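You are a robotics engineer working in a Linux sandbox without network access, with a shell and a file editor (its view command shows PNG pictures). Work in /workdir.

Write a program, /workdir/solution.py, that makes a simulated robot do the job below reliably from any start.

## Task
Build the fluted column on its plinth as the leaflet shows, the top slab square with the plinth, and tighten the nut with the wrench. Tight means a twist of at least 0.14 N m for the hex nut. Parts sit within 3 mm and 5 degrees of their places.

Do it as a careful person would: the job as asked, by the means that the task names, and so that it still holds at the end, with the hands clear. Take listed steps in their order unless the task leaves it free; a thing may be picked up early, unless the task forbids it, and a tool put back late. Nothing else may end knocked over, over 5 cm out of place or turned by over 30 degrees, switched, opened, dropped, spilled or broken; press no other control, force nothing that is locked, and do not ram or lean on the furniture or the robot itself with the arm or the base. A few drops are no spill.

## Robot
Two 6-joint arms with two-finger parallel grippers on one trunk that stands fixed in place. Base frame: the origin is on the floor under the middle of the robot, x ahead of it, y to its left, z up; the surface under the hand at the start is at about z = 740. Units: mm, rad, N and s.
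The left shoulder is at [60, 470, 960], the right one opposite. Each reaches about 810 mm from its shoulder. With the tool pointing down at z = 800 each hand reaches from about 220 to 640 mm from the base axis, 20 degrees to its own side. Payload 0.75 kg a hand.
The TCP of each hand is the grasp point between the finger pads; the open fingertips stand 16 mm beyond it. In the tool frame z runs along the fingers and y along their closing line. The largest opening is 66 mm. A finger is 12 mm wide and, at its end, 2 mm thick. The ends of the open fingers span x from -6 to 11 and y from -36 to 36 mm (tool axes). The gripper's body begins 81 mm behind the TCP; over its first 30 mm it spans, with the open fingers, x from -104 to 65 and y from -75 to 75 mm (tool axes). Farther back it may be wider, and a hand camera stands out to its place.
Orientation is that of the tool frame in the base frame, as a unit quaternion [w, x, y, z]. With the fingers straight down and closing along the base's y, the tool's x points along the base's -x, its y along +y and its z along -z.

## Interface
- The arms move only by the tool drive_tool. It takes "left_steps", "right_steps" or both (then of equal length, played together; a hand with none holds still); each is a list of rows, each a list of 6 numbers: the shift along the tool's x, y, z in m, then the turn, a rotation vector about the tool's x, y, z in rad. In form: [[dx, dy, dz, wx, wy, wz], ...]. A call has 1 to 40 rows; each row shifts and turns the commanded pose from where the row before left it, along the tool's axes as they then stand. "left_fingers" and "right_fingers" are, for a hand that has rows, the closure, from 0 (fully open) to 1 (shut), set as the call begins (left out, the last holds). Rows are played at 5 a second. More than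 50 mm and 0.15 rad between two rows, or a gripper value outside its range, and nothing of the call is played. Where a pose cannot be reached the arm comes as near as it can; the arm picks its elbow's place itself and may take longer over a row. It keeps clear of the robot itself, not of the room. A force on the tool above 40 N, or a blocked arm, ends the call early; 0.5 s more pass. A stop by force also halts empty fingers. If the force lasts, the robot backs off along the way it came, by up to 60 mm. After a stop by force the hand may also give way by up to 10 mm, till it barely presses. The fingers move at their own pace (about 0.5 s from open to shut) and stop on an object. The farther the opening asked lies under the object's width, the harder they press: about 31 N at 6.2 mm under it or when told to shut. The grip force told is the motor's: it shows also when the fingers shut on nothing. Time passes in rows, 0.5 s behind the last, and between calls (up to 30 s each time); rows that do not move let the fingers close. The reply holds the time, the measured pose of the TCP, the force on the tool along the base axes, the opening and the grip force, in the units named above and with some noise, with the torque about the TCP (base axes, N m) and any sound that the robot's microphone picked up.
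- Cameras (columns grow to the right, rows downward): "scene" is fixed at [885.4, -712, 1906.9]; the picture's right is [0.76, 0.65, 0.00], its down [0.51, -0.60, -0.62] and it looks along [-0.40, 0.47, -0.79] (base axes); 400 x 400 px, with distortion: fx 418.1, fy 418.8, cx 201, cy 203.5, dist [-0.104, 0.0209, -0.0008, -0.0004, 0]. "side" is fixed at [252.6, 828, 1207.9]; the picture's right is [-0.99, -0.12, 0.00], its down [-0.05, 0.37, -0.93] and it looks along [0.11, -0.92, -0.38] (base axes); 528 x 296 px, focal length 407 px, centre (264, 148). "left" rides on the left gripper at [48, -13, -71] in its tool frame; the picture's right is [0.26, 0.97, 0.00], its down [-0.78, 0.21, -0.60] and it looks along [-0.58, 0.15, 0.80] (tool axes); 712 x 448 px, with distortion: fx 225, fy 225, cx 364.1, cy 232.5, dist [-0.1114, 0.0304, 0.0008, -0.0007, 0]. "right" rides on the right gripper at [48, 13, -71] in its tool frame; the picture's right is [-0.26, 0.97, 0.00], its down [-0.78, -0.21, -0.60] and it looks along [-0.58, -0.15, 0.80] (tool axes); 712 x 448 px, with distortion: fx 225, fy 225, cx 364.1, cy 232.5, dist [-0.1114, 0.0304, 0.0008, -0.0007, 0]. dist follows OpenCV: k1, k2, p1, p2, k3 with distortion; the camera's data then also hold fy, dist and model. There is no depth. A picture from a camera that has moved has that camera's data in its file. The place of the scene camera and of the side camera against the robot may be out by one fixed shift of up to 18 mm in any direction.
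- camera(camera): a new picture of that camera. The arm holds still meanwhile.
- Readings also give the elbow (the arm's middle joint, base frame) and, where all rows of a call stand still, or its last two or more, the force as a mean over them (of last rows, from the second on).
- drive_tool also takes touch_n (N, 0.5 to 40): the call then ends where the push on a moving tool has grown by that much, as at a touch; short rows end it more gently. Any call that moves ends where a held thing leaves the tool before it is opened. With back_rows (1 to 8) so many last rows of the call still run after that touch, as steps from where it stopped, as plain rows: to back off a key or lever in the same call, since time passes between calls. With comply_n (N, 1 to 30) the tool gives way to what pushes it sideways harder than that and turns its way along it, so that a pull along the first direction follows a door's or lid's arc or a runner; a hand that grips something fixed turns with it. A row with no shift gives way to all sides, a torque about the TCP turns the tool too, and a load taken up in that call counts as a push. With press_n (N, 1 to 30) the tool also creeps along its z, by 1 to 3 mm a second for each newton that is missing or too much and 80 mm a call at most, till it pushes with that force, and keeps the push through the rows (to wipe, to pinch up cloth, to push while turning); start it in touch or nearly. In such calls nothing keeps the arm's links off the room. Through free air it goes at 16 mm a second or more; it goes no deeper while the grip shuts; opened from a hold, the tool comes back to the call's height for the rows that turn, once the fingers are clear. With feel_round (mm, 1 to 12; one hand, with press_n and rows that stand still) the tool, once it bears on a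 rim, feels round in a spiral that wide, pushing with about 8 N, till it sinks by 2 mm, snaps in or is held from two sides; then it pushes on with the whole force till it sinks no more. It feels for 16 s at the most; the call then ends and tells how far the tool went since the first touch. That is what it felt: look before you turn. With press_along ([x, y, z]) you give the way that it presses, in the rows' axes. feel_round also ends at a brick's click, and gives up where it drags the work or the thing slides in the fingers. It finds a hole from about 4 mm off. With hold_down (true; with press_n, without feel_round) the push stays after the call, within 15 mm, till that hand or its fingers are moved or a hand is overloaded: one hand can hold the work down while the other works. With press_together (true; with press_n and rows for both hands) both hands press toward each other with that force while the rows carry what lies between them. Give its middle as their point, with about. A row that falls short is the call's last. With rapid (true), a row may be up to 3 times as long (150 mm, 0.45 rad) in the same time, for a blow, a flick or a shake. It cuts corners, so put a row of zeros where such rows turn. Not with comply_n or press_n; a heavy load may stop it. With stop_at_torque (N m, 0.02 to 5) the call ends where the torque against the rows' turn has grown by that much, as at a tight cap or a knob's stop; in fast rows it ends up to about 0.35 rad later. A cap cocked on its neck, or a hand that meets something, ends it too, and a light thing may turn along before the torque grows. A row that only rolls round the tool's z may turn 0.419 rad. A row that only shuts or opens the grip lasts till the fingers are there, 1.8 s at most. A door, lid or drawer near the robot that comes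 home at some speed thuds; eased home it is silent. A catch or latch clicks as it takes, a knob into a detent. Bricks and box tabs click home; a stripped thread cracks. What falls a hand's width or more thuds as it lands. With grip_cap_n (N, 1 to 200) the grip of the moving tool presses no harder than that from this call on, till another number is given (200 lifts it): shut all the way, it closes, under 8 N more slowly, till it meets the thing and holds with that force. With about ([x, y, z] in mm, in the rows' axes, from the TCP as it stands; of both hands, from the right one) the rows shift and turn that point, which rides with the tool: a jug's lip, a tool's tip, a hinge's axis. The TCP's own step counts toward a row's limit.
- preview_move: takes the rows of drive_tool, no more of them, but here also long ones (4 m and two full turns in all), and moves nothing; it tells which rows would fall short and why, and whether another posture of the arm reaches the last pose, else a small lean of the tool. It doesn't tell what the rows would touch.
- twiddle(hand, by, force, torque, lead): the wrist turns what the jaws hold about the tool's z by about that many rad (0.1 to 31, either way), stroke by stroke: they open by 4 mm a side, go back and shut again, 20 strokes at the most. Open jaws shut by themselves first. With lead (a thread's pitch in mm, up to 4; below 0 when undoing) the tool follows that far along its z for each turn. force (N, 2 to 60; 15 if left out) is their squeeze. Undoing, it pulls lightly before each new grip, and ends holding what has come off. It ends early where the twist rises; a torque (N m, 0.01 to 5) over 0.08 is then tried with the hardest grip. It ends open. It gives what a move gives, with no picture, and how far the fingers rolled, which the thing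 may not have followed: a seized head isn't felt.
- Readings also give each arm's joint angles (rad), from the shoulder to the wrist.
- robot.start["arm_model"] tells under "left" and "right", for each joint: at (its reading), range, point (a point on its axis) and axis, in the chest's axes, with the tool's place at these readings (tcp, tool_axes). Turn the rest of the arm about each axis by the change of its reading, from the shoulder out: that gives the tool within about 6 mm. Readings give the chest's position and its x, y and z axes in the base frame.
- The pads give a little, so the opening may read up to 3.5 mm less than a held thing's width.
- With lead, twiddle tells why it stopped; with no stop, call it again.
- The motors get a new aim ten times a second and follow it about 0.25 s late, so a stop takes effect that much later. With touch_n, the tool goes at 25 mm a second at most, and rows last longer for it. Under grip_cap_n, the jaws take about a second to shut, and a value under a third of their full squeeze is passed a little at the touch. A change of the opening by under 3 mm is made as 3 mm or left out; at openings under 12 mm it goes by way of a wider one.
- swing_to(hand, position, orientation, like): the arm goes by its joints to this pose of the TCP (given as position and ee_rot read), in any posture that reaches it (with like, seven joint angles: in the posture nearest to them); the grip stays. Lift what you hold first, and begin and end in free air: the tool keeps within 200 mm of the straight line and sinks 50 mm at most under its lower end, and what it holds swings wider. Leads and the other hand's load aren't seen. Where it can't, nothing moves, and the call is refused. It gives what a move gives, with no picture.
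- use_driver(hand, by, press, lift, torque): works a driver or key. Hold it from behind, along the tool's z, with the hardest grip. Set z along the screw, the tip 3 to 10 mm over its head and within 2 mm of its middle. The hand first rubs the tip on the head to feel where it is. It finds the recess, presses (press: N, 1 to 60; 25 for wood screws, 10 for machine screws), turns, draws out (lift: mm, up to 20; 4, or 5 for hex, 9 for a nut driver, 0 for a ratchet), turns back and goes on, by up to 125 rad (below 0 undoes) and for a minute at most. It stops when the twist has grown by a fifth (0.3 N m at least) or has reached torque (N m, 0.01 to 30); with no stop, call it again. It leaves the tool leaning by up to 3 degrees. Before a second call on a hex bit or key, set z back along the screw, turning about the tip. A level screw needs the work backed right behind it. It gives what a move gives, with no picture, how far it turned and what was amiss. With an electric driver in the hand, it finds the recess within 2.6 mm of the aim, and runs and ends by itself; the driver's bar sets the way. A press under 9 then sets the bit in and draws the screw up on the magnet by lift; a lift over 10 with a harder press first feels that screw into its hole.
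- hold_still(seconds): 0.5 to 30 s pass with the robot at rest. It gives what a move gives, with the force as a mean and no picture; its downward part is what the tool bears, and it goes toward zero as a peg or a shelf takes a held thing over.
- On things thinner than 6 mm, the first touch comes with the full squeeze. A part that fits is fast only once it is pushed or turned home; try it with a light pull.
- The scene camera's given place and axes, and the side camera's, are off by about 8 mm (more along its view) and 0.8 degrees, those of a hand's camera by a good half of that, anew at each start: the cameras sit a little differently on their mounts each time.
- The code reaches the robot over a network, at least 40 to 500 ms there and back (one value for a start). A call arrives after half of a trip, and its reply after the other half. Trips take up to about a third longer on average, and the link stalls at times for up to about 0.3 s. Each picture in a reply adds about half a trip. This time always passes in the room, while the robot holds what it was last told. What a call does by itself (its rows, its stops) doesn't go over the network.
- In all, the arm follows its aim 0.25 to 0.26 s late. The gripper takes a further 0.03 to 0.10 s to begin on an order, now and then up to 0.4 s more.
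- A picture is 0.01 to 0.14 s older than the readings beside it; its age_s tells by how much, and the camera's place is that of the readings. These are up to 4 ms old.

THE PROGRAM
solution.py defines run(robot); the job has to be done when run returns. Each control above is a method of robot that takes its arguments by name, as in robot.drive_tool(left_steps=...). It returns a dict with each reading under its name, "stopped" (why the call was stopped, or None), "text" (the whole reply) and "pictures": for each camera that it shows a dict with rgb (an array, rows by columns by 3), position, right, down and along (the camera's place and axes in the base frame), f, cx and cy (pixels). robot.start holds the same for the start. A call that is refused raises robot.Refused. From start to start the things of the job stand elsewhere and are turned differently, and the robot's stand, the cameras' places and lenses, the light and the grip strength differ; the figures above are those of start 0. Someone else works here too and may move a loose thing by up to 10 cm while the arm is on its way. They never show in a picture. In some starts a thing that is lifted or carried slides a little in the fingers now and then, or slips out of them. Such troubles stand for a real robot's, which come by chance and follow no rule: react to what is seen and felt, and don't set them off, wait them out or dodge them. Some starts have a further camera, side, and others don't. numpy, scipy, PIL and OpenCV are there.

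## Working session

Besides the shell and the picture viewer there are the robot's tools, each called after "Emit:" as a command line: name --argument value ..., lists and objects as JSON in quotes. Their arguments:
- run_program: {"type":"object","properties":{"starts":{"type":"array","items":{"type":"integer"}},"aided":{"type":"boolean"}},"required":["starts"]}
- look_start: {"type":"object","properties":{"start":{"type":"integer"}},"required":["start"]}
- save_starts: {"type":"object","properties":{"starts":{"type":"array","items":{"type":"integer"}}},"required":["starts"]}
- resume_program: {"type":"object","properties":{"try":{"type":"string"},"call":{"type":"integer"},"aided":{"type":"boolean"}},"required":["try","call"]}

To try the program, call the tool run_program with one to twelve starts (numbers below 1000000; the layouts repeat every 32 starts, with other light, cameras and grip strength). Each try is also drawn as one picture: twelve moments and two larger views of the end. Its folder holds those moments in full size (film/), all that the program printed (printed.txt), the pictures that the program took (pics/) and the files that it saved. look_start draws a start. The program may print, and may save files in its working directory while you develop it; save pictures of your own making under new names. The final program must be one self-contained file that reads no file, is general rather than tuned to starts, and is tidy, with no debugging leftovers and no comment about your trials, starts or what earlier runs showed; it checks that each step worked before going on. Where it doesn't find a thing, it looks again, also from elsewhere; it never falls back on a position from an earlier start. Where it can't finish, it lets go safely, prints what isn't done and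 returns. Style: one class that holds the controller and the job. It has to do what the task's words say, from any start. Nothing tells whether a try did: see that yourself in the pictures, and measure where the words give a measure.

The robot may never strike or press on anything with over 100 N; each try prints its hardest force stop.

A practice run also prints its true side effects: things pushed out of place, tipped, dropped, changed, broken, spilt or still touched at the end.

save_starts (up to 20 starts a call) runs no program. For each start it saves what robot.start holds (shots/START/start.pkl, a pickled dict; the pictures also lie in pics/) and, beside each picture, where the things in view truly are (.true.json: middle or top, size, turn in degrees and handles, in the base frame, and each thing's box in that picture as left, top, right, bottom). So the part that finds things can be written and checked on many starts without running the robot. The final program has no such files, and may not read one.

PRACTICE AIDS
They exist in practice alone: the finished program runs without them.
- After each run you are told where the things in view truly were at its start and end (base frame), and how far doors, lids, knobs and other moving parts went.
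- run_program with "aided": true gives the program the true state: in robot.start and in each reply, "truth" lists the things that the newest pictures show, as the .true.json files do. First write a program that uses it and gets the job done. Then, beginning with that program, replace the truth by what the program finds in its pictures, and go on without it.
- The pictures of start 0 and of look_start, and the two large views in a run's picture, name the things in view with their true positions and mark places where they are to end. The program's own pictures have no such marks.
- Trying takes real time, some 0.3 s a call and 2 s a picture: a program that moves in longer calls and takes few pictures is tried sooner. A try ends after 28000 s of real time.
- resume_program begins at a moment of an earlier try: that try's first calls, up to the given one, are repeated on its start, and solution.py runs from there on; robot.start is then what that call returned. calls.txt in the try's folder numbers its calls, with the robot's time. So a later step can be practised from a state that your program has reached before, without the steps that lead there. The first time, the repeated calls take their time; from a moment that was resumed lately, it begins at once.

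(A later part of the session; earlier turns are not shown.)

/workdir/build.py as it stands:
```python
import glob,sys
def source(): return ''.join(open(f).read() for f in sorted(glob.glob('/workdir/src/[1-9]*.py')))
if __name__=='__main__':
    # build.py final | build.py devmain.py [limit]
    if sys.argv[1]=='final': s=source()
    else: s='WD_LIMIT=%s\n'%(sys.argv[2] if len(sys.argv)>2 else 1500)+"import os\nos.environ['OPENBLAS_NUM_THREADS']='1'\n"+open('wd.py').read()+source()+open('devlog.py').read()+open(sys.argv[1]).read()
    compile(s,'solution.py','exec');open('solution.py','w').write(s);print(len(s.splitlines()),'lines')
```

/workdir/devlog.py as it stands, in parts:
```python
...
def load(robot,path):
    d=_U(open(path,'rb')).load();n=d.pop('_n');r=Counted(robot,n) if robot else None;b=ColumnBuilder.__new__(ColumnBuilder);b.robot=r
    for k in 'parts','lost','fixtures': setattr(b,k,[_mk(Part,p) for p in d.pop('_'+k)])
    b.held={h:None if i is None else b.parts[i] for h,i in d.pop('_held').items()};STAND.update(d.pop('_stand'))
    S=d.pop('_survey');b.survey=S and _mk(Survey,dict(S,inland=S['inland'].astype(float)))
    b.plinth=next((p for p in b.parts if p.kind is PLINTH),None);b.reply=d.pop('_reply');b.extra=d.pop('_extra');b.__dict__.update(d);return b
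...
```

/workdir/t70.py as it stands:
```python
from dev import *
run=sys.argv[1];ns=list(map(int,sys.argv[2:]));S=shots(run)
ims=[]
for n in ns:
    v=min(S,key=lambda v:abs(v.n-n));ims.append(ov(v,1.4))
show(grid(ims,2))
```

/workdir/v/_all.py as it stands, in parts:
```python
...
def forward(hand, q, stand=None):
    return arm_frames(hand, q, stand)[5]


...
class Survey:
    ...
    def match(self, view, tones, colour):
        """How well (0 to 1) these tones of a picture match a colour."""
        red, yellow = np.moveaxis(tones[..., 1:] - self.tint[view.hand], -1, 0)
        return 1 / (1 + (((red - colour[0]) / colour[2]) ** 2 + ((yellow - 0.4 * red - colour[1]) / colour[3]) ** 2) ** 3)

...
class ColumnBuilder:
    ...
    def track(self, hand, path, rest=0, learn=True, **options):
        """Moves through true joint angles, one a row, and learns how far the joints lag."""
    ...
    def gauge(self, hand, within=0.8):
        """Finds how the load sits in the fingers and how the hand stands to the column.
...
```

```bash
cd /workdir && cat src/20_plan.py | sed -n 95,207p; sed -n 1,140p src/10_geom.py
```

```text
                    wanted = np.minimum((end_room[:, None] + 0.2 * np.maximum(gone - 12, 0)).min(1), margin)
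                    if (clearances(points, radii, self.solids, margin + 1) < wanted).any():
                        return False
            return (Q[:, 2] - Q[:, 1] < max(MOST_FOLDED, (ends[:, 2] - ends[:, 1]).max() + 0.01)).all()

        if is_free(start, goal):
            return [start, goal]
        trees = [[(start, None)], [(goal, None)]]
        low = np.maximum(ends.min(0) - [0.4, 0.9, 0.7, 0.7, 0.7, 0.5], JOINT_LOW + 0.1)
        high = np.minimum(ends.max(0) + [0.4, 0.2, 0.5, 0.7, 0.7, 0.5], JOINT_HIGH - 0.1)
        low[2], low[4] = max(low[2], 0.45), max(low[4], 0.3)

        def grow(tree, target, stride):
            parent = int(np.argmin(np.abs(np.array([q for q, _ in tree]) - target) @ JOINT_LEVERS))
            q = tree[parent][0]
            step = q + (target - q) * min(1.0, stride / (np.abs(target - q) @ JOINT_LEVERS + 1e-6))
            if not is_free(q, step):
                return False
            tree.append((step, parent))
            return True

        for tree in trees:
            for lift in [0, -0.15, 0.1, 0, 0, 0], [0, -0.4, 0.2, 0, 0, 0], [0, -0.4, 0.55, 0, 0, 0]:
                grow(tree, np.clip(tree[0][0] + lift, low, high), 1e6)
        for attempt in range(500):
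            tree, other = trees[attempt % 2], trees[1 - attempt % 2]
            if ((attempt < 2 or grow(tree, rng.uniform(low, high), rng.choice([60, 200, 600])))
                    and grow(other, tree[-1][0], 1e6)):
                halves = []
                for branch in trees:
                    node, half = len(branch) - 1, []
                    while node is not None:
                        half.append(branch[node][0])
                        node = branch[node][1]
                    halves.append(half)
                return shorten(halves[0][::-1] + halves[1][1:], is_free, rng)
        return None


def shorten(path, is_free, rng):
    for attempt in range(16):
        k = 0
        while attempt % 5 == 0 and k < len(path) - 2:
            if is_free(path[k], path[k + 2]):
                del path[k + 1]
            else:
                k += 1
        if len(path) == 2:
            break
        k, share = rng.integers(1, len(path) - 1), rng.uniform(0.2, 0.8)
        corner = path[k] + (path[k - 1] * share + path[k + 1] * (1 - share) - path[k]) * rng.uniform(0.1, 0.6, 6)
        if is_free(path[k - 1], corner) and is_free(corner, path[k + 1]):
            path[k] = corner
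    return path


BACK_OFF = 42.0


class Station:
    """One hand taking a part from a place, or bringing it there along a way; rates each grasp of the part."""

    def __init__(self, hand, kind, way, solids, play, extra=0.0):
        self.hand, self.kind, self.way, self.solids, self.play = hand, kind, way, solids, play
        tools = np.array(way) @ np.array([hold.tool for hold in kind.grasps])[:, None]
        self.Q = inverse(hand, np.concatenate([tools] + [tools[:, -1:] @ shift(z=-BACK_OFF * k / 3) for k in (1, 2, 3)], 1))
        spare = ease_along(self.Q)
        stretch = 0.2 / np.sin(np.maximum(np.nan_to_num(self.Q[:, len(way) - 1, 2]) - 0.196, 0.1) / 2)
        self.bound = np.where(spare > 0.01, 0.25 / (np.abs(spare) + 0.03) + stretch, np.inf) + extra
        self.costs = {}

    def cost(self, k):
        if k not in self.costs:
            balls = hand_balls(self.hand, self.kind.grasps[k].width + 2 * self.play)
            balls[:, 3] += np.minimum(0.04 * (TIP[2] - balls[:, 2]), 6)
            room = Room(self.hand, balls, self.solids).clearance(self.Q[k], 12).min()
            self.costs[k] = self.bound[k] + 4 / (room + 0.5) if room > 0.3 else np.inf
        return self.costs[k]


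def best_carry(takes, puts, patience=400):
    """The cheapest way to carry a part from one of these stations to one of those, in one grasp; None if none."""
    pairs = [(take, put) for take in takes for put in puts if take.hand == put.hand]
    if not pairs:
        return None
    own = np.array([hold.cost for hold in takes[0].kind.grasps])
    bounds = np.array([take.bound + put.bound + own for take, put in pairs])
    best = None
    for index in np.argsort(bounds, axis=None):
        pair, k = divmod(index, len(own))
        if bounds[pair, k] + 0.7 >= (best.cost if best else np.inf) or patience < 0:
            break
        take, put = pairs[pair]
        patience -= (k not in take.costs) + (k not in put.costs)
        if take.cost(k) < np.inf and take.cost(k) + put.cost(k) + own[k] < (best.cost if best else np.inf):
            best = Record(cost=take.cost(k) + put.cost(k) + own[k], hand=take.hand, grasp=take.kind.grasps[k],
                          play=take.play, start=take.way[-1], lift=(take.way[0] - take.way[-1])[2, 3], way=put.way, staged=False)
    return best


def carry_costs(takes, choices):
    """The cost of the best carry to each of several lists of stations; a fixed high one where it takes two grasps."""
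    carries = [best_carry(takes, puts, 60) for puts in choices]
    return [min(carry.cost, 12.0) if carry else 12.0 for carry in carries]


def cheapest(stations, count):
    """For each hand and grasp, the least cost among these stations."""
    costs = {hand: np.full(count, np.inf) for hand in SIDE}
    for station in stations:
        for k in np.nonzero(station.bound + 0.3 < costs[station.hand])[0]:
            costs[station.hand][k] = min(costs[station.hand][k], station.cost(k))
    return costs
"""Builds the fluted column and tightens its nut.  Units: mm, rad, N; poses are 4 x 4 matrices."""
import functools
import itertools
from contextlib import suppress
from types import SimpleNamespace as Record

import cv2
import numpy as np
from scipy import ndimage
from scipy.optimize import linear_sum_assignment
from scipy.spatial.transform import Rotation

cv2.setNumThreads(1)
deg = np.radians
UP = np.array([0.0, 0.0, 1.0])
SIDE = {"left": 1, "right": -1}
OTHER = {"left": "right", "right": "left"}
TABLE = 740.0


# ---------------------------------------------------------------- poses

def unit(v):
    v = np.asarray(v, float)
    return v / (np.linalg.norm(v, axis=-1, keepdims=True) + 1e-12)


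def wrap(angle, period=2 * np.pi):
    return (angle + period / 2) % period - period / 2


def shift(x=0.0, y=0.0, z=0.0):
    T = np.eye(4)
    T[:3, 3] = x, y, z
    return T


def turn(axis, angle):
    T = np.eye(4)
    i, j = (axis + 1) % 3, (axis + 2) % 3
    T[i, i] = T[j, j] = np.cos(angle)
    T[j, i] = np.sin(angle)
    T[i, j] = -T[j, i]
    return T


def rot_x(angle):
    return turn(0, angle)


def rot_y(angle):
    return turn(1, angle)


def rot_z(angle):
    return turn(2, angle)


def frame(origin, z, y):
    """The pose at origin with this z axis and a y axis as near to y as may be."""
    T = shift(*origin)
    T[:3, 2] = unit(z)
    T[:3, 0] = unit(np.cross(y, z))
    T[:3, 1] = np.cross(T[:3, 2], T[:3, 0])
    return T


def inv(T):
    out = np.eye(4)
    out[:3, :3] = T[:3, :3].T
    out[:3, 3] = -T[:3, :3].T @ T[:3, 3]
    return out


def apply(T, points):
    return np.asarray(points) @ T[:3, :3].T + T[:3, 3]


def twist_pose(six):
    T = shift(*six[:3])
    T[:3, :3] = cv2.Rodrigues(np.array(six[3:], float))[0]
    return T


def pose_twist(T):
    return np.r_[T[:3, 3], Rotation.from_matrix(T[:3, :3]).as_rotvec()]


def between(A, B, share):
    return A @ twist_pose(pose_twist(inv(A) @ B) * share)


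def gap(A, B):
    """Distance and angle between two poses."""
    six = pose_twist(inv(A) @ B)
    return np.linalg.norm(six[:3]), np.linalg.norm(six[3:])


def heading(T):
    return np.arctan2(T[1, 0], T[0, 0])


DOWN = rot_y(np.pi)


# ---------------------------------------------------------------- the arms

UPPER_ARM, ELBOW_OFFSET, FOREARM, HAND = 300.0, 59.55, 300.0, 199.7
JOINT_LOW = np.array([-3.054, -1.815, 0.035, -3.054, -1.833, -3.054])
JOINT_HIGH = np.array([3.054, 1.222, 3.107, 3.054, 2.199, 3.054])
JOINT_LEVERS = np.array([600.0, 550, 400, 220, 250, 110])
MOST_FOLDED = 3.2
SHOULDER = {hand: np.array([60.0, 470.0 * s, 960.0]) for hand, s in SIDE.items()}
NOMINAL = {hand: shift(*SHOULDER[hand]) for hand in SIDE}
# How each shoulder truly stands, once the pictures have told.
STAND = dict(NOMINAL)
MOUNT = {hand: shift(48.1, -12.7 * s, -70.9) @ rot_z(deg(165.17) * s) @ rot_y(deg(36.63)) @ rot_z(-np.pi / 2)
         for hand, s in SIDE.items()}


def arm_frames(hand, q, stand=None):
    """The frames behind each of the six joints; the last is the tool's."""
    s = SIDE[hand]
    waist = (STAND[hand] if stand is None else stand) @ rot_z(-s * q[0])
    upper = waist @ rot_y(q[1])
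    elbow = upper @ shift(ELBOW_OFFSET, 0, UPPER_ARM) @ rot_y(q[2])
    roll = elbow @ shift(z=FOREARM) @ rot_z(-s * q[3])
    wrist = roll @ rot_y(q[4])
    return waist, upper, elbow, roll, wrist, wrist @ rot_z(-s * q[5]) @ shift(z=HAND)


def forward(hand, q, stand=None):
    return arm_frames(hand, q, stand)[5]


def true_tool(hand, q, errors):
    """The tool's pose at these motor angles.  The errors: six of the joints, six of the camera's mount, six of the stand."""
    return forward(hand, q + errors[:6], NOMINAL[hand] @ twist_pose(errors[12:]))
```

```bash
cd /workdir && cat > t113.py <<'E'
from dev import *
run=sys.argv[1];a,b=map(int,sys.argv[2:4])
T=pickle.load(open(f'runs/{run}/track.pkl','rb'))
for t in T:
    if a<=t['n']<=b and len(t['commands']):
        h=t['hand'];P0=forward(h,t['q0']);P=forward(h,t['q']);A=forward(h,t['aim']) if t['aim'] is not None else P
        print(t['n'],h[0],len(t['commands']),'q',np.degrees(t['q']).round(1),'dcmd',np.degrees(t['commands'][-1]-t['c0']).round(1),'dq',np.degrees(t['q']-t['q0']).round(1),'miss',(P-A)[:3,3].round(1),'F',np.round(t['F']))
E
python3 t113.py 017_start164 250 264 | sed -E 's/ +/ /g'; python3 t70.py 017_start164 251 267 268 284
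```

```text
250 r 14 q [35.6 27.7 87. 13.2 34.8 -1.1] dcmd [ 18. 58.2 -24.8 14.8 -46.9 -5.5] dq [ 18.1 57.7 -24.8 14.6 -46.6 -4.7] miss [-0.4 2.3 -1. ] F [-5. -3. 0.]
252 l 5 q [ 37.3 57. 36.2 54.1 58. -68.6] dcmd [ -2. 7.5 -12. 0.4 5.8 1.6] dq [ -1.7 7.4 -11.8 0.3 5.5 1.4] miss [ 0.9 -0.1 0.1] F [-14. 10. -1.]
253 l 2 q [ 36.9 59.4 31.6 53.2 59.7 -66.9] dcmd [-0.3 2.4 -4.7 -1.5 1.6 2. ] dq [-0.4 2.4 -4.5 -1. 1.7 1.7] miss [ 0.4 0.3 -1.1] F [-14. 10. -1.]
254 l 1 q [ 36.9 58.7 31.8 52.9 59.9 -66.7] dcmd [ 0. -3.3 0. 0. 0. 0.1] dq [-0. -0.7 0.2 -0.2 0.3 0.2] miss [-0.5 0.9 5.1] F [ 5. -2. -5.]
255 l 1 q [ 37. 58.6 33.5 53.5 59.2 -67.7] dcmd [ 0.4 3.4 -0.1 0. 0. 0. ] dq [ 0.2 -0.1 1.7 0.6 -0.7 -1.1] miss [-2.3 0.7 -3.8] F [ 6. -4. 2.]
256 l 1 q [ 37.1 57.6 31.5 52.9 58.2 -66.3] dcmd [ 0. -4.3 0. 0. -1.7 0. ] dq [ 0. -1. -2. -0.7 -1. 1.4] miss [ 4.9 -2. 22. ] F [ 15. -11. -1.]
257 l 1 q [ 37.1 59.4 31.7 52.3 59.5 -65.2] dcmd [0. 3.6 2.3 0. 0.9 0. ] dq [ 0. 1.8 0.1 -0.6 1.2 1.1] miss [-0.1 0. -4.6] F [-4. 3. 0.]
258 l 1 q [ 37.1 59.7 29.1 52.4 59.8 -65.5] dcmd [ 0. 0. -2.6 0. 0. 0. ] dq [-0. 0.3 -2.6 0.1 0.4 -0.2] miss [ 1.5 -2. 9.8] F [-6. 5. -0.]
259 l 1 q [ 37.1 59.8 29.7 52.5 59.9 -65.6] dcmd [ 0. -2.4 0.9 0. 0. 0.2] dq [ 0. 0. 0.6 0.1 0. -0.1] miss [ 1.2 -1.4 5.8] F [ 13. -10. -2.]
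260 l 8 q [ 37. 59.1 33.5 53.9 58.5 -68.5] dcmd [-0.4 -0. 2.6 1.5 -1. -3. ] dq [-0.2 -0.7 3.8 1.5 -1.3 -2.9] miss [ 0.1 -0.2 4.7] F [ 16. -12. -1.]
261 l 1 q [ 36.9 60.2 32.8 54. 58.7 -68.5] dcmd [0. 3.1 0. 0. 0. 0. ] dq [-0.1 1.2 -0.6 0.1 0.2 0. ] miss [ 1. 0.2 -4.9] F [-14. 10. -1.]
262 l 1 q [ 36.8 60.2 32.1 53.9 59.8 -68.1] dcmd [ 0. -2.9 0. 0. 0.9 0. ] dq [-0.1 -0. -0.8 -0.1 1.1 0.4] miss [-0.5 0.6 -0.6] F [-2. 2. -4.]
263 l 1 q [ 36.8 61.7 29.1 54. 59.9 -67.8] dcmd [ 0. 3.9 -3. 0. 0. 0. ] dq [ 0. 1.5 -3. 0.1 0.1 0.3] miss [ 3. -2.7 2.8] F [-13. 10. 1.]
264 l 1 q [ 36.8 60.3 31.7 54.3 59.4 -68.7] dcmd [ 0. -3.1 1. 0. 0. 0.4] dq [-0. -1.4 2.6 0.3 -0.4 -0.9] miss [ 0.8 -0.3 3.3] F [ 16. -12. -1.]
```

View /workdir/v/a.png

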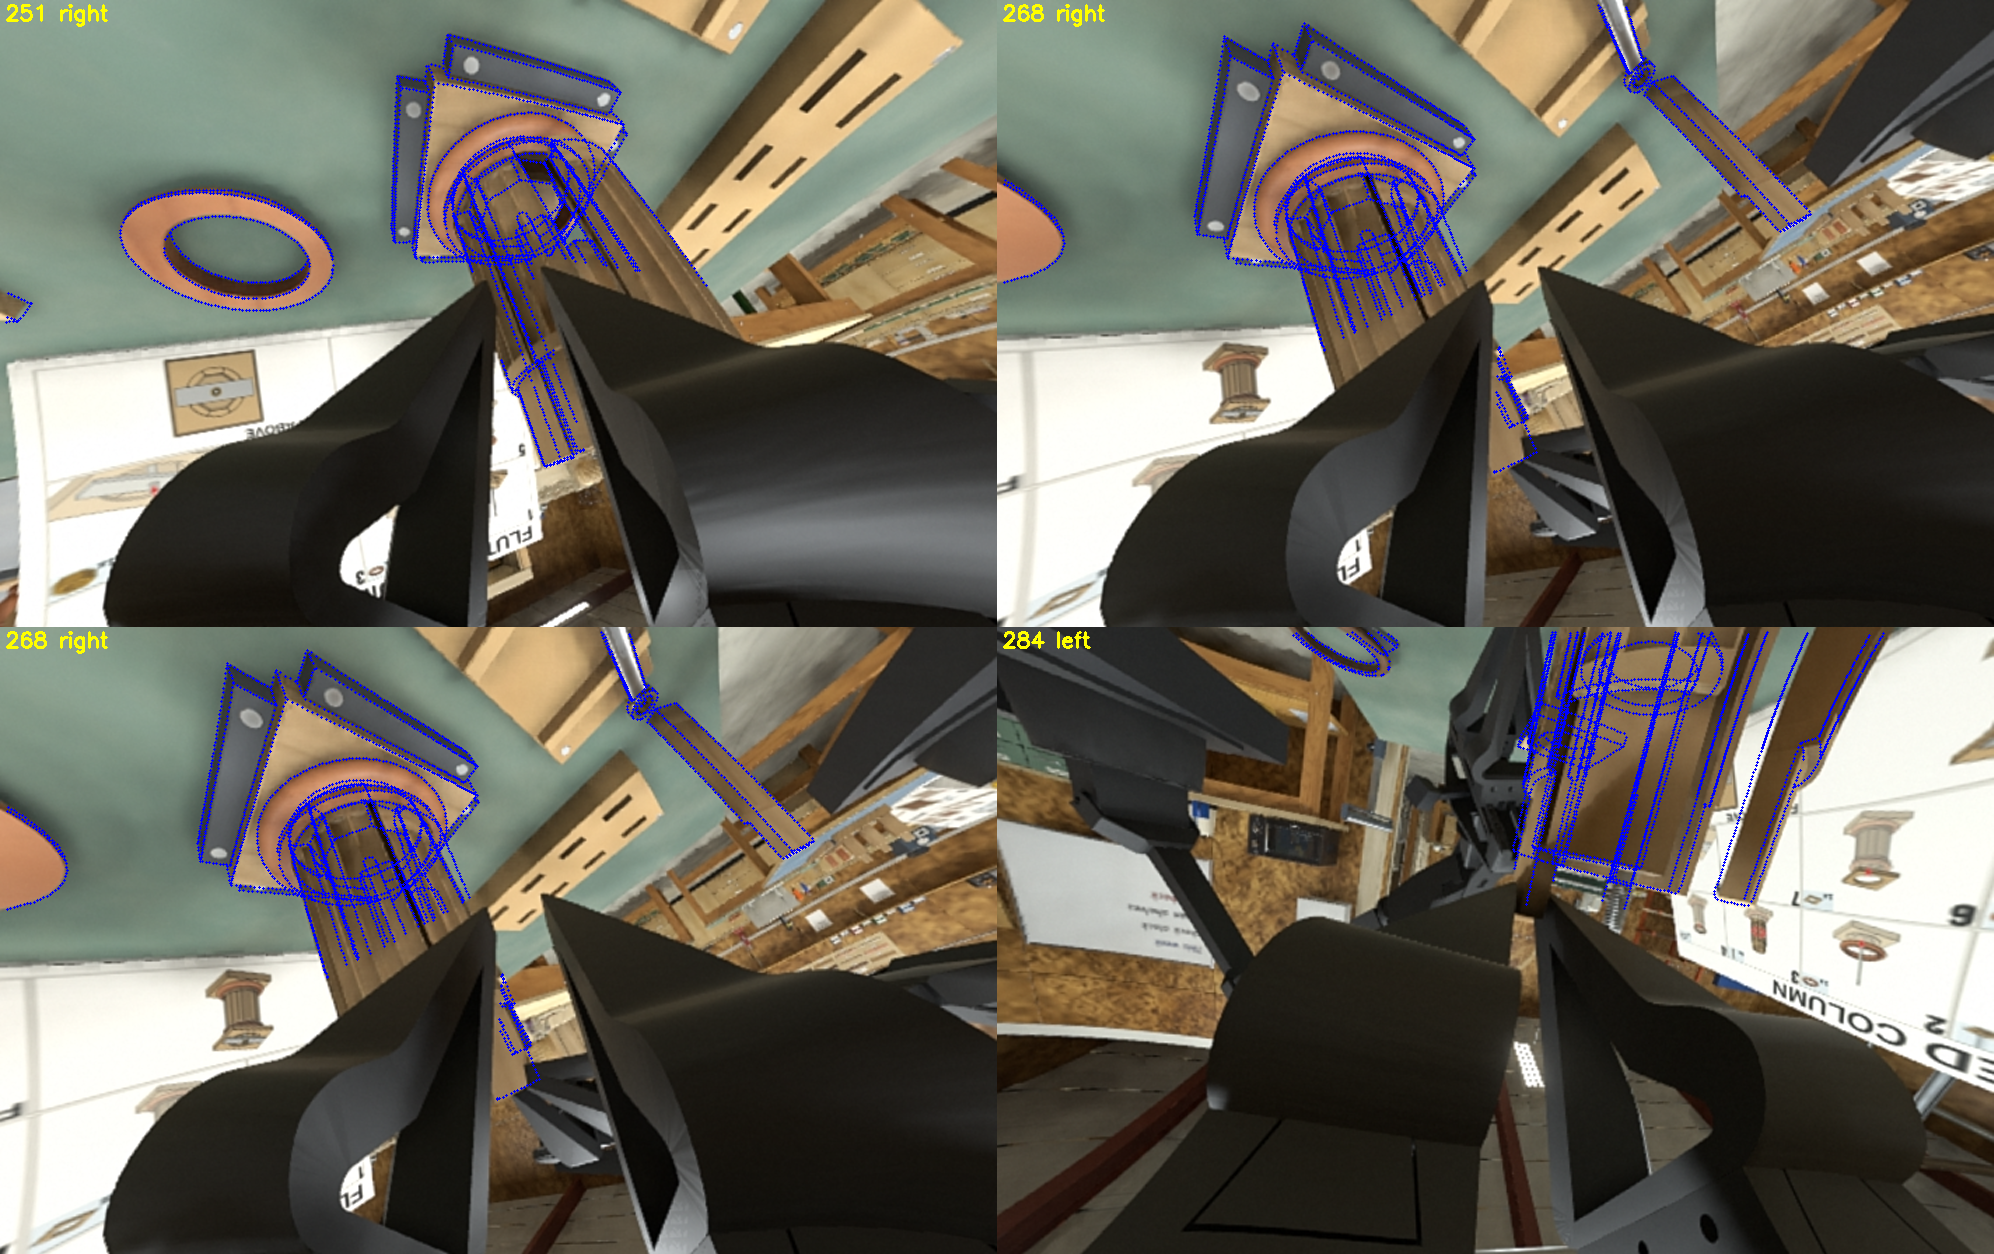

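```bash
cd /workdir && cat > t114.py <<'E'
from dev import *
R=[]
for d in sorted(glob.glob('runs/01[67]_*')):
    for t in pickle.load(open(d+'/track.pkl','rb')):
        if len(t['commands'])==1 and t['aim'] is not None and t['ok'] is None:
            h=t['hand'];m=(forward(h,t['q'])-forward(h,t['aim']))[:3,3];dc=t['commands'][-1]-t['c0']
            un=np.abs(np.degrees(t['q']-t['q0']))[2] if abs(dc[2])<1e-6 else np.nan
            R.append((*np.degrees(t['q']),np.linalg.norm(m),un))
R=np.array(R)
for j,edges in (2,[15,25,30,35,40,45,50,55,60,70,80,100,130,180]),(4,[0,10,15,20,25,30,40,60,90,130]),(1,[-40,0,20,40,50,55,60,65,71]):
  print('joint',j+1)
  for a,b in zip(edges,edges[1:]):
    k=(np.abs(R[:,j])>=a)&(np.abs(R[:,j])<b) if j==4 else (R[:,j]>=a)&(R[:,j]<b)
    if j!=2:k&=R[:,2]>45
    if k.sum(): print('  %d-%d n%d miss med %.1f p90 %.1f  uncommanded j3 p90 %.2f'%(a,b,k.sum(),np.median(R[k,6]),np.percentile(R[k,6],90),np.nanpercentile(R[k,7],90)))
E
python3 t114.py 2>&1 | grep -v Warn; sed -n 140,215p src/10_geom.py
```

```text
joint 3
  15-25 n7 miss med 5.8 p90 11.1  uncommanded j3 p90 1.06
  25-30 n16 miss med 2.0 p90 6.3  uncommanded j3 p90 0.24
  30-35 n26 miss med 2.2 p90 5.1  uncommanded j3 p90 0.76
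  35-40 n41 miss med 2.4 p90 6.2  uncommanded j3 p90 1.61
  40-45 n159 miss med 1.9 p90 3.9  uncommanded j3 p90 0.74
  45-50 n207 miss med 2.0 p90 4.2  uncommanded j3 p90 0.56
  50-55 n265 miss med 2.0 p90 4.1  uncommanded j3 p90 0.55
  55-60 n401 miss med 1.7 p90 4.1  uncommanded j3 p90 0.45
  60-70 n871 miss med 1.6 p90 3.8  uncommanded j3 p90 0.41
  70-80 n359 miss med 1.6 p90 3.4  uncommanded j3 p90 0.39
  80-100 n364 miss med 1.4 p90 2.9  uncommanded j3 p90 0.25
  100-130 n171 miss med 1.3 p90 3.1  uncommanded j3 p90 0.23
  130-180 n23 miss med 1.2 p90 2.1  uncommanded j3 p90 0.22
joint 5
  15-20 n9 miss med 1.2 p90 2.8  uncommanded j3 p90 0.15
  20-25 n26 miss med 2.0 p90 5.6  uncommanded j3 p90 0.14
  25-30 n50 miss med 1.6 p90 3.4  uncommanded j3 p90 0.23
  30-40 n319 miss med 1.5 p90 3.4  uncommanded j3 p90 0.27
  40-60 n1235 miss med 1.7 p90 3.8  uncommanded j3 p90 0.41
  60-90 n958 miss med 1.5 p90 3.4  uncommanded j3 p90 0.46
  90-130 n64 miss med 4.4 p90 20.6  uncommanded j3 p90 0.21
joint 2
  -40-0 n17 miss med 1.1 p90 2.3  uncommanded j3 p90 0.23
  0-20 n174 miss med 1.4 p90 2.5  uncommanded j3 p90 0.22
  20-40 n1519 miss med 1.6 p90 3.7  uncommanded j3 p90 0.40
  40-50 n720 miss med 1.9 p90 4.1  uncommanded j3 p90 0.49
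  50-55 n165 miss med 1.5 p90 3.8  uncommanded j3 p90 0.36
  55-60 n51 miss med 1.7 p90 4.2  uncommanded j3 p90 0.28
  60-65 n15 miss med 1.5 p90 2.0  uncommanded j3 p90 0.31

def jacobian(hand, q):
    """Shift of the TCP and turn of the tool (base axes) for each radian of each joint."""
    frames = np.array(arm_frames(hand, q))
    axes = frames[np.arange(6), :3, [2, 1, 1, 2, 1, 2]] * np.array([-SIDE[hand], 1, 1, -SIDE[hand], 1, -SIDE[hand]])[:, None]
    return np.vstack([np.cross(axes, frames[5, :3, 3] - frames[:, :3, 3]).T, axes.T])


def turns(axis, angles):
    R = np.zeros((len(angles), 3, 3))
    i, j = (axis + 1) % 3, (axis + 2) % 3
    R[:, axis, axis] = 1
    R[:, i, i] = R[:, j, j] = np.cos(angles)
    R[:, j, i] = np.sin(angles)
    R[:, i, j] = -R[:, j, i]
    return R


def inverse(hand, poses):
    """Joint angles (elbow up, wrist bent forward) for one tool pose or a stack of them; NaN where too far."""
    s, T = SIDE[hand], inv(STAND[hand]) @ np.reshape(poses, (-1, 4, 4))
    x, y, z = (T[:, :3, 3] - HAND * T[:, :3, 2]).T
    link, lean = np.hypot(ELBOW_OFFSET, UPPER_ARM), np.arctan2(ELBOW_OFFSET, UPPER_ARM)
    cosine = (x * x + y * y + z * z - link ** 2 - FOREARM ** 2) / (2 * link * FOREARM)
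    bend = np.arccos(np.where(np.abs(cosine) <= 1, cosine, np.nan))
    q1, q3 = -s * np.arctan2(y, x), bend + lean
    q2 = np.arctan2(np.hypot(x, y), z) - np.arctan2(FOREARM * np.sin(bend), link + FOREARM * cosine) - lean
    M = turns(1, -q2 - q3) @ turns(2, s * q1) @ T[:, :3, :3]
    Q = np.c_[q1, q2, q3, -s * np.arctan2(M[:, 1, 2], M[:, 0, 2]), np.arccos(np.clip(M[:, 2, 2], -1, 1)),
              -s * np.arctan2(M[:, 2, 1], -M[:, 2, 0])]
    return Q.reshape(np.shape(poses)[:-2] + (6,))


def ease(Q):
    """How far (rad) the arm is from its limits, from being stretched or folded up, and from a straight wrist."""
    spare = np.minimum(Q - JOINT_LOW, JOINT_HIGH - Q).min(-1) - 0.05
    posture = np.minimum(np.minimum(Q[..., 2] - 0.46, MOST_FOLDED - Q[..., 2] + Q[..., 1]), Q[..., 4] - 0.17)
    return np.nan_to_num(np.minimum(spare, posture), nan=-1.0)


def ease_along(Q):
    """The least ease along ways of joint angles (last but one axis); -1 where the wrist would have to jump."""
    jump = np.nan_to_num(np.abs(np.diff(Q, axis=-2))).max((-1, -2), initial=0)
    return np.where(jump > 0.9, -1.0, ease(Q).min(-1))


# ---------------------------------------------------------------- the hand cameras

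class View:
    """A hand camera's picture, with both arms' motor angles and openings at that time."""

    def __init__(self, hand, picture, joints, widths, errors):
        self.hand, self.joints, self.widths = hand, joints, widths
        self.rgb = np.ascontiguousarray(picture["rgb"][:, :, :3])
        self.focal = np.array([picture["f"], picture.get("fy", picture["f"])], float)
        self.centre = np.array([picture["cx"], picture["cy"]], float) - 0.5
        self.dist = np.array(picture.get("dist", np.zeros(5)), float)
        self.adopt(errors)

    def adopt(self, errors):
        """Works out where the tools and the camera were, and which pixels the own fingers leave clear."""
        self.tools = {hand: true_tool(hand, self.joints[hand], errors[hand]) for hand in SIDE}
        self.pose = self.camera_pose(errors[self.hand])
        self.eye = self.pose[:3, 3]
        covered = np.zeros(self.rgb.shape[:2], np.uint8)
        for side in (-1, 1):
            corners = np.array(finger_sections(self.widths[self.hand], side))
            points = apply(self.tools[self.hand], np.linspace(corners[:-1], corners[1:], 8).reshape(-1, 3))
            pixels = self.project(points[(points - self.eye) @ self.pose[:3, 2] > 2])
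            cv2.fillConvexPoly(covered, cv2.convexHull(np.clip(pixels, -3000, 3000).astype(np.int32)), 1)
        rim = 9 if errors[self.hand].any() else 45
        self.clear = cv2.dilate(covered, np.ones((rim, rim), np.uint8)) == 0

    def move(self, T):
        """Takes the camera and its hand to have stood elsewhere."""
        self.pose, self.tools[self.hand] = T @ self.pose, T @ self.tools[self.hand]
```

```bash
cd /workdir && cat > t115.py <<'E'
from dev import *
import re
rows=[]
for d in sorted(glob.glob('runs/01[567]_*')):
    T={t['n']:t for t in pickle.load(open(d+'/track.pkl','rb'))};L=open(d+'/log.txt').read().splitlines();cur=None;k=0
    def close(res):
        global cur
        if cur and cur['g']: cur['res']=res;rows.append(cur)
        cur=None
    for l in L:
        m=re.match(r'\s*(\d+)\s+\d+s take\s+(\S+) (\S+) w(\S+) lean (\S+) cost (\S+)',l)
        if m:
            close('?')
            if m[2]=='stave': cur=dict(run=d[5:],n=int(m[1]),hand=m[3][0],w=m[4],lean=m[5],cost=m[6],g=[],mv=[])
        if not cur: continue
        m=re.match(r'\s*(\d+)\s+\d+s guide\s+z(\S+) calls (\d+) off \[(.*?)\]',l)
        if m and 29<float(m[2])<40:
            cur['g'].append([float(x) for x in m[4].split()][:3]);cur.setdefault('q',np.degrees(T[int(m[1])]['q']));cur['z']=m[2]
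        m=re.match(r'\s*(\d+)\s+\d+s gauge.*moved \[(.*?)\]',l)
        if m: cur['mv'].append(np.linalg.norm([float(x) for x in m[2].split()][:3]))
        m=re.match(r'\s*(\d+)\s+\d+s let_go\s+off \[(.*?)\](.*)',l)
        if m: close('off %s %s'%(np.array([float(x) for x in m[2].split()])[:3],m[3][-32:]))
        if l.startswith('Looking'): close(l[22:60])
q3=np.array([r['q'][2] for r in rows]);bad=np.array([len(r['g'])>1 or not r['res'].startswith('off') for r in rows]);new=np.array([r['run'][:3]=='017' for r in rows])
for a,b in (0,40),(40,50),(50,60),(60,80),(80,180):
    k=(q3>=a)&(q3<b)&new;print(a,b,k.sum(),bad[k].sum())
for r,b in zip(rows,bad):
    if r['run'][:3]=='017' and (b or r['q'][2]<42): print(r['run'],r['n'],r['hand'],'w',r['w'],'lean',r['lean'],'c',r['cost'],'q',r['q'].round().astype(int),'z',r['z'],r['g'],np.round(r['mv']),r['res'])
E
python3 t115.py | sed -E 's/ +/ /g'
```

```text
0 40 2 2
40 50 9 1
50 60 14 3
60 80 54 5
80 180 19 0
017_start164 245 l w 9.6 lean -60 c 6.5 q [ 37 60 32 54 59 -69] z 38.0 [[-1.9, 1.8, 3.0], [1.3, 3.8, 5.1], [0.4, 4.1, 6.8], [-3.2, 2.4, 7.7]] [ 3. 16. 6. 19. 4. 11. 7. 12. 6.] the stave does not go into its slot.
017_start164 412 l w 9.6 lean -60 c 6.9 q [ 37 60 33 53 58 -67] z 38.0 [[-1.4, 1.2, 2.2], [0.0, 0.0, -0.7]] [1. 6. 5. 6.] off [0.5 0.9 9.8] .] r36.0 az180 yaw -178.0 tilt 0
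017_start164 779 r w 9.6 lean -70 c 13.8 q [ 22 54 49 74 62 -95] z 37.9 [[2.6, 1.9, 4.9], [-0.8, 0.3, -1.0]] [1. 3. 1. 1.] off [-2.1 0.2 9.7] . 109.] r35.0 az0 yaw 0.0 tilt 0
017_start167 274 l w 9.6 lean -50 c 4.9 q [ 70 45 56 -53 67 84] z 38.0 [[-0.8, -0.8, -0.5], [0.5, 0.8, 0.4]] [0. 1. 1. 2.] off [-0.9 -0.6 -0. ] 9.] r36.0 az-90 yaw -90.0 tilt 0
017_start169 118 l w 9.6 lean -30 c 2.4 q [50 26 80 1 40 2] z 31.0 [[1.1, 8.5, 13.3], [-0.4, 0.5, 0.0]] [ 2. 10. 1. 3.] off [0.6 1.1 0.1] ] r36.8 az-133 yaw -134.0 tilt 0
017_start169 333 l w 9.6 lean -40 c 4.7 q [ 34 37 63 39 58 -70] z 38.0 [[3.5, -4.0, 5.0], [1.1, -0.2, -0.4]] [1. 1. 3. 2.] off [-0.5 1.9 1.9] . 109.] r35.0 az0 yaw 0.0 tilt 0
017_start176 319 r w 9.6 lean -40 c 3.8 q [49 34 70 -4 36 7] z 31.0 [[-0.0, 3.3, 10.3], [-0.7, 1.6, 0.7]] [1. 2. 6. 5.] off [ 0.9 -0.3 -0.2] 9.] r35.5 az-50 yaw -48.0 tilt 0
017_start184 314 l w 9.6 lean -40 c 5.1 q [ 17 41 57 35 98 -117] z 38.0 [[6.4, -1.9, 5.1], [5.9, -3.3, 10.1], [11.6, -4.8, 19.8], [12.2, -4.6, 19.7]] [0. 5. 8. 8. 6. 6. 4. 2. 7.] the stave does not go into its slot.
017_start184 492 l w 9.6 lean -20 c 3.7 q [ 23 33 64 18 87 -113] z 31.0 [[8.8, 3.6, 12.6], [-0.8, -0.9, -1.2]] [1. 3. 3. 4.] off [1.1 0.5 0.2] 9.] r35.4 az-47 yaw -44.0 tilt 0
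017_start189 225 l w 9.6 lean -60 c 5.4 q [ 26 47 58 63 61 -89] z 38.0 [[-0.2, 0.3, 1.3], [-0.7, 0.6, -2.8]] [1. 1. 1. 3.] off [ 1.3 -0.8 0.5] 109.] r36.0 az0 yaw -1.0 tilt 0
017_start189 305 r w 9.6 lean -50 c 5.7 q [ 52 38 67 -10 24 12] z 38.0 [[0.4, -5.1, 5.1], [0.2, -0.2, 0.5]] [2. 1. 1. 1.] off [-0.4 0.2 -0.6] 9.] r34.7 az136 yaw 135.0 tilt 0
```

```bash
cd /workdir && python3 t113.py 017_start184 318 345 | sed -E 's/ +/ /g'; python3 t113.py 017_start184 497 515 | sed -E 's/ +/ /g'; python3 t70.py 017_start184 319 333 350 351
```

```text
318 l 5 q [ 17.8 41.9 52.8 33.8 100.2 -114.6] dcmd [-1.4 -7.7 11.7 -1.1 -5.7 -3.8] dq [-1. -4.6 9.9 -0.9 -4.4 -3.8] miss [ 0.1 -0.7 3.3] F [16. -7. 1.]
319 l 1 q [ 17.6 41.9 53.7 33.8 99.5 -114.8] dcmd [0. 3. 0. 0. 0. 0.] dq [-0.2 0.1 0.9 0. -0.7 -0.2] miss [ 1. 1.5 -1.8] F [ 3. -1. 4.]
320 l 1 q [ 18. 41.6 54.1 33.7 99.3 -114.8] dcmd [ 0.4 -3.4 0.7 0. 0. 0. ] dq [ 0.4 -0.4 0.4 -0.1 -0.2 -0. ] miss [-0.9 -1.8 -0.7] F [ 9. -3. -2.]
321 l 1 q [ 18. 41.1 54.3 33.8 99.4 -114.4] dcmd [-0.3 -0.1 0. 0. 0. 0.5] dq [-0. -0.5 0.3 0. 0.1 0.4] miss [-1.7 -0.6 2.4] F [16. -5. -0.]
322 l 4 q [ 17.5 40.4 55.7 33.5 99.3 -115.2] dcmd [-0.5 -0.6 1.6 0. 0. -1.4] dq [-0.5 -0.7 1.3 -0.2 -0.1 -0.8] miss [-0.2 -0.2 2.1] F [15. -5. 1.]
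323 l 1 q [ 17.4 40.9 55.7 33.6 99.6 -115.4] dcmd [ 0. 2.7 0. 0. 0. -0.1] dq [-0.1 0.5 0. 0. 0.4 -0.2] miss [-0.9 0.9 -1.2] F [-12. 4. -1.]
324 l 1 q [ 17.6 41. 55.2 33.5 99.6 -115.6] dcmd [ 0.5 0.2 -1.1 0. 0. 0. ] dq [ 0.1 0.2 -0.5 -0. -0. -0.2] miss [-0. -0. -1.1] F [-12. 4. -2.]
325 l 5 q [ 17.1 41.1 56.5 34.5 98. -116.6] dcmd [-0.5 0.3 2.6 0. -2.4 -1.1] dq [-0.5 0.1 1.3 1. -1.6 -0.9] miss [ 2.4 -0.4 5.2] F [12. -1. 14.]
326 l 1 q [ 17.1 41.1 56.6 34.5 97.9 -116.6] dcmd [ 0.3 0.2 -0.3 -0.3 0. 0. ] dq [ 0. -0. 0.1 0. -0.1 -0. ] miss [ 1.7 -0.5 4.9] F [-6. 4. 10.]
327 l 1 q [ 17.2 41.1 56.6 34.4 97.9 -116.6] dcmd [-0. -0. 0.1 0. 0. 0. ] dq [ 0.1 0. -0.1 -0.1 -0. -0. ] miss [ 1.6 -1.1 4.7] F [-3. 3. 10.]
328 l 1 q [ 17.2 41.1 56.5 34.4 97.9 -116.6] dcmd [ 0. -0. 0. -0. 0. 0.] dq [ 0. 0. -0. -0. 0. 0.] miss [ 1.6 -1.4 4.9] F [-4. 2. 10.]
329 l 1 q [ 17.3 41.1 56.6 34.6 97.7 -116.6] dcmd [0. 0. 0. 0.2 0. 0. ] dq [ 0. -0. 0.1 0.2 -0.2 -0. ] miss [ 1.4 -3. 4.9] F [12. -1. 16.]
332 r 20 q [49.7 52.5 57.3 41.4 25.9 10. ] dcmd [ 34.5 82.6 -54.6 39.3 -59.3 6.5] dq [ 34.5 82.6 -54.1 39.6 -58.9 6.4] miss [-2.1 0.6 -0.6] F [-8. -9. 2.]
335 r 23 q [ 40. 57.6 55.6 80.5 38.3 135.9] dcmd [-10. 4.8 -1. 40.2 13. 125.7] dq [ -9.6 5. -1.7 39. 12.4 125.9] miss [ 1.6 -0.1 0.3] F [-3. -0. 1.]
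337 l 5 q [ 16.9 40.1 56.5 35. 98.8 -115.5] dcmd [-0.8 -3.7 -1.2 1.8 1.7 1.6] dq [-0.4 -0.9 -0.4 0.3 1.3 1.1] miss [-0.6 1.4 1.8] F [-2. 0. -5.]
339 r 6 q [ 47.9 62.3 45.2 68.6 39.6 122.8] dcmd [ 8. 4.6 -10.7 -12.9 1.4 -13.3] dq [ 7.9 4.6 -10.4 -11.9 1.3 -13.4] miss [-1.9 1.5 -1. ] F [-10. -11. 3.]
342 l 6 q [ 16.2 38.9 60.7 36.7 94.9 -115.6] dcmd [-0.5 -1.6 5.7 1.5 -4.7 -0.6] dq [-0.6 -1.2 4.4 1.4 -3.9 -0.5] miss [2.9 1.4 1.9] F [15. -4. -1.]
343 l 1 q [ 16.4 38.8 60.8 36.7 94.7 -115.6] dcmd [ 0.4 0. -0.3 0. 0. 0. ] dq [ 0.2 -0.1 0.1 0.1 -0.2 -0. ] miss [ 2.3 -0.3 2.3] F [ 8. -2. -1.]
344 l 1 q [ 16.4 38.7 61.3 36.7 94.2 -115.7] dcmd [ 0. -0. 0.3 0. 0. 0. ] dq [-0. -0.1 0.6 -0. -0.5 -0.1] miss [ 2. -0.6 -0.1] F [15. -4. -1.]
345 l 1 q [ 16.4 38.2 62.2 36.8 93.9 -115.9] dcmd [ 0. -0.3 0.6 0. 0. 0. ] dq [-0. -0.5 0.8 0.1 -0.4 -0.3] miss [ 0.8 -0.4 0.1] F [ 5. -1. -3.]
497 l 1 q [ 23.9 34.7 59.6 17.3 90.4 -111.9] dcmd [ 0. -0.2 0.4 0. 0. 0. ] dq [-0. -0.2 0.5 0. -0.2 -0.1] miss [ 1. -0.4 0.8] F [14. -7. 2.]
498 l 1 q [ 23.9 34.1 60.5 17.3 90.5 -112. ] dcmd [ 0. -0.1 0.3 0. 0. 0. ] dq [-0. -0.6 0.9 0. 0. -0.1] miss [-2. 1. 1.7] F [-1. 0. -5.]
499 l 1 q [ 23.9 34.7 59.7 17.3 90.3 -111.7] dcmd [ 0. 2.5 -0.8 0. 0. 0. ] dq [-0. 0.6 -0.9 -0. -0.1 0.2] miss [ 1.6 -0.6 0.3] F [-13. 6. -3.]
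500 l 4 q [ 23.7 33.5 61.8 17.3 89.5 -112.3] dcmd [-0.2 -3.4 2.5 0. -0.8 -0.5] dq [-0.2 -1.2 2.1 -0.1 -0.8 -0.6] miss [ 1.6 -0.4 0.3] F [ 9. -4. 0.]
501 l 1 q [ 23.7 33.5 62. 17.3 89.5 -112.3] dcmd [ 0. -0.3 0.6 0. 0. 0. ] dq [-0. -0. 0.2 0. 0. 0. ] miss [ 1.1 -0.5 -0.3] F [13. -5. 1.]
502 l 1 q [ 23.7 33.4 62.1 17.3 89.5 -112.3] dcmd [ 0. 0. -0. 0. 0. 0.] dq [-0. -0.1 0.1 0. -0. -0. ] miss [ 0.9 -0.4 -0.2] F [13. -6. 0.]
503 l 1 q [ 23.7 33.4 62.1 17.3 89.5 -112.3] dcmd [ 0. -0. 0. 0. 0. 0.] dq [ 0. -0. 0. 0. 0. 0.] miss [ 0.7 -0.4 -0.1] F [12. -6. 0.]
504 l 8 q [ 23.6 33.1 63.7 18. 86.8 -113.2] dcmd [ 0. 3.1 2.2 0. -3.1 -1. ] dq [-0.1 -0.3 1.6 0.7 -2.7 -1. ] miss [ 3.3 -2.4 13.4] F [ 6. -2. 19.]
505 l 1 q [ 23.5 33.1 63.7 18.1 86.7 -113.4] dcmd [ 0. -0.1 0.2 -0.3 0. 0. ] dq [-0.1 0. 0. 0.1 -0. -0.1] miss [ 3.6 -2.7 13.1] F [ 9. -3. 20.]
506 l 1 q [ 23.5 33.1 63.8 17.9 86.7 -113.4] dcmd [ 0.2 -0. 0.1 -0.1 0. 0. ] dq [ 0. -0. 0.1 -0.1 -0. 0. ] miss [ 3.7 -1.9 12.9] F [ 9. -3. 20.]
507 l 1 q [ 23.3 33. 63.9 17.8 86.6 -113.4] dcmd [-0.7 0. 0.1 0. 0. 0. ] dq [-0.1 -0. 0.1 -0.1 -0.1 -0. ] miss [ 3.6 -1.8 12.7] F [ 7. -2. 19.]
508 l 1 q [ 23.3 33. 63.9 17.8 86.7 -113.4] dcmd [ 0. -0.1 0.1 0. 0. 0. ] dq [-0. -0. 0. 0. 0.1 -0. ] miss [ 3.7 -1.4 12.7] F [ 3. -1. 18.]
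511 r 21 q [ 59.2 48.9 60.2 -16.3 27.9 -68.2] dcmd [ 43.3 78.9 -51.9 -17.5 -57. -72.4] dq [ 43.2 78.5 -51.1 -18. -56.8 -72.4] miss [-0.7 -0.4 0.3] F [ -6. -12. 1.]
514 r 9 q [ 54.1 50.5 53.2 2.1 26.7 -147.4] dcmd [ -5.3 1.5 -6.7 18.2 -1.2 -78.9] dq [ -5.1 1.6 -7. 18.3 -1.2 -79.2] miss [0.4 0.4 2. ] F [-6. -7. -0.]
```

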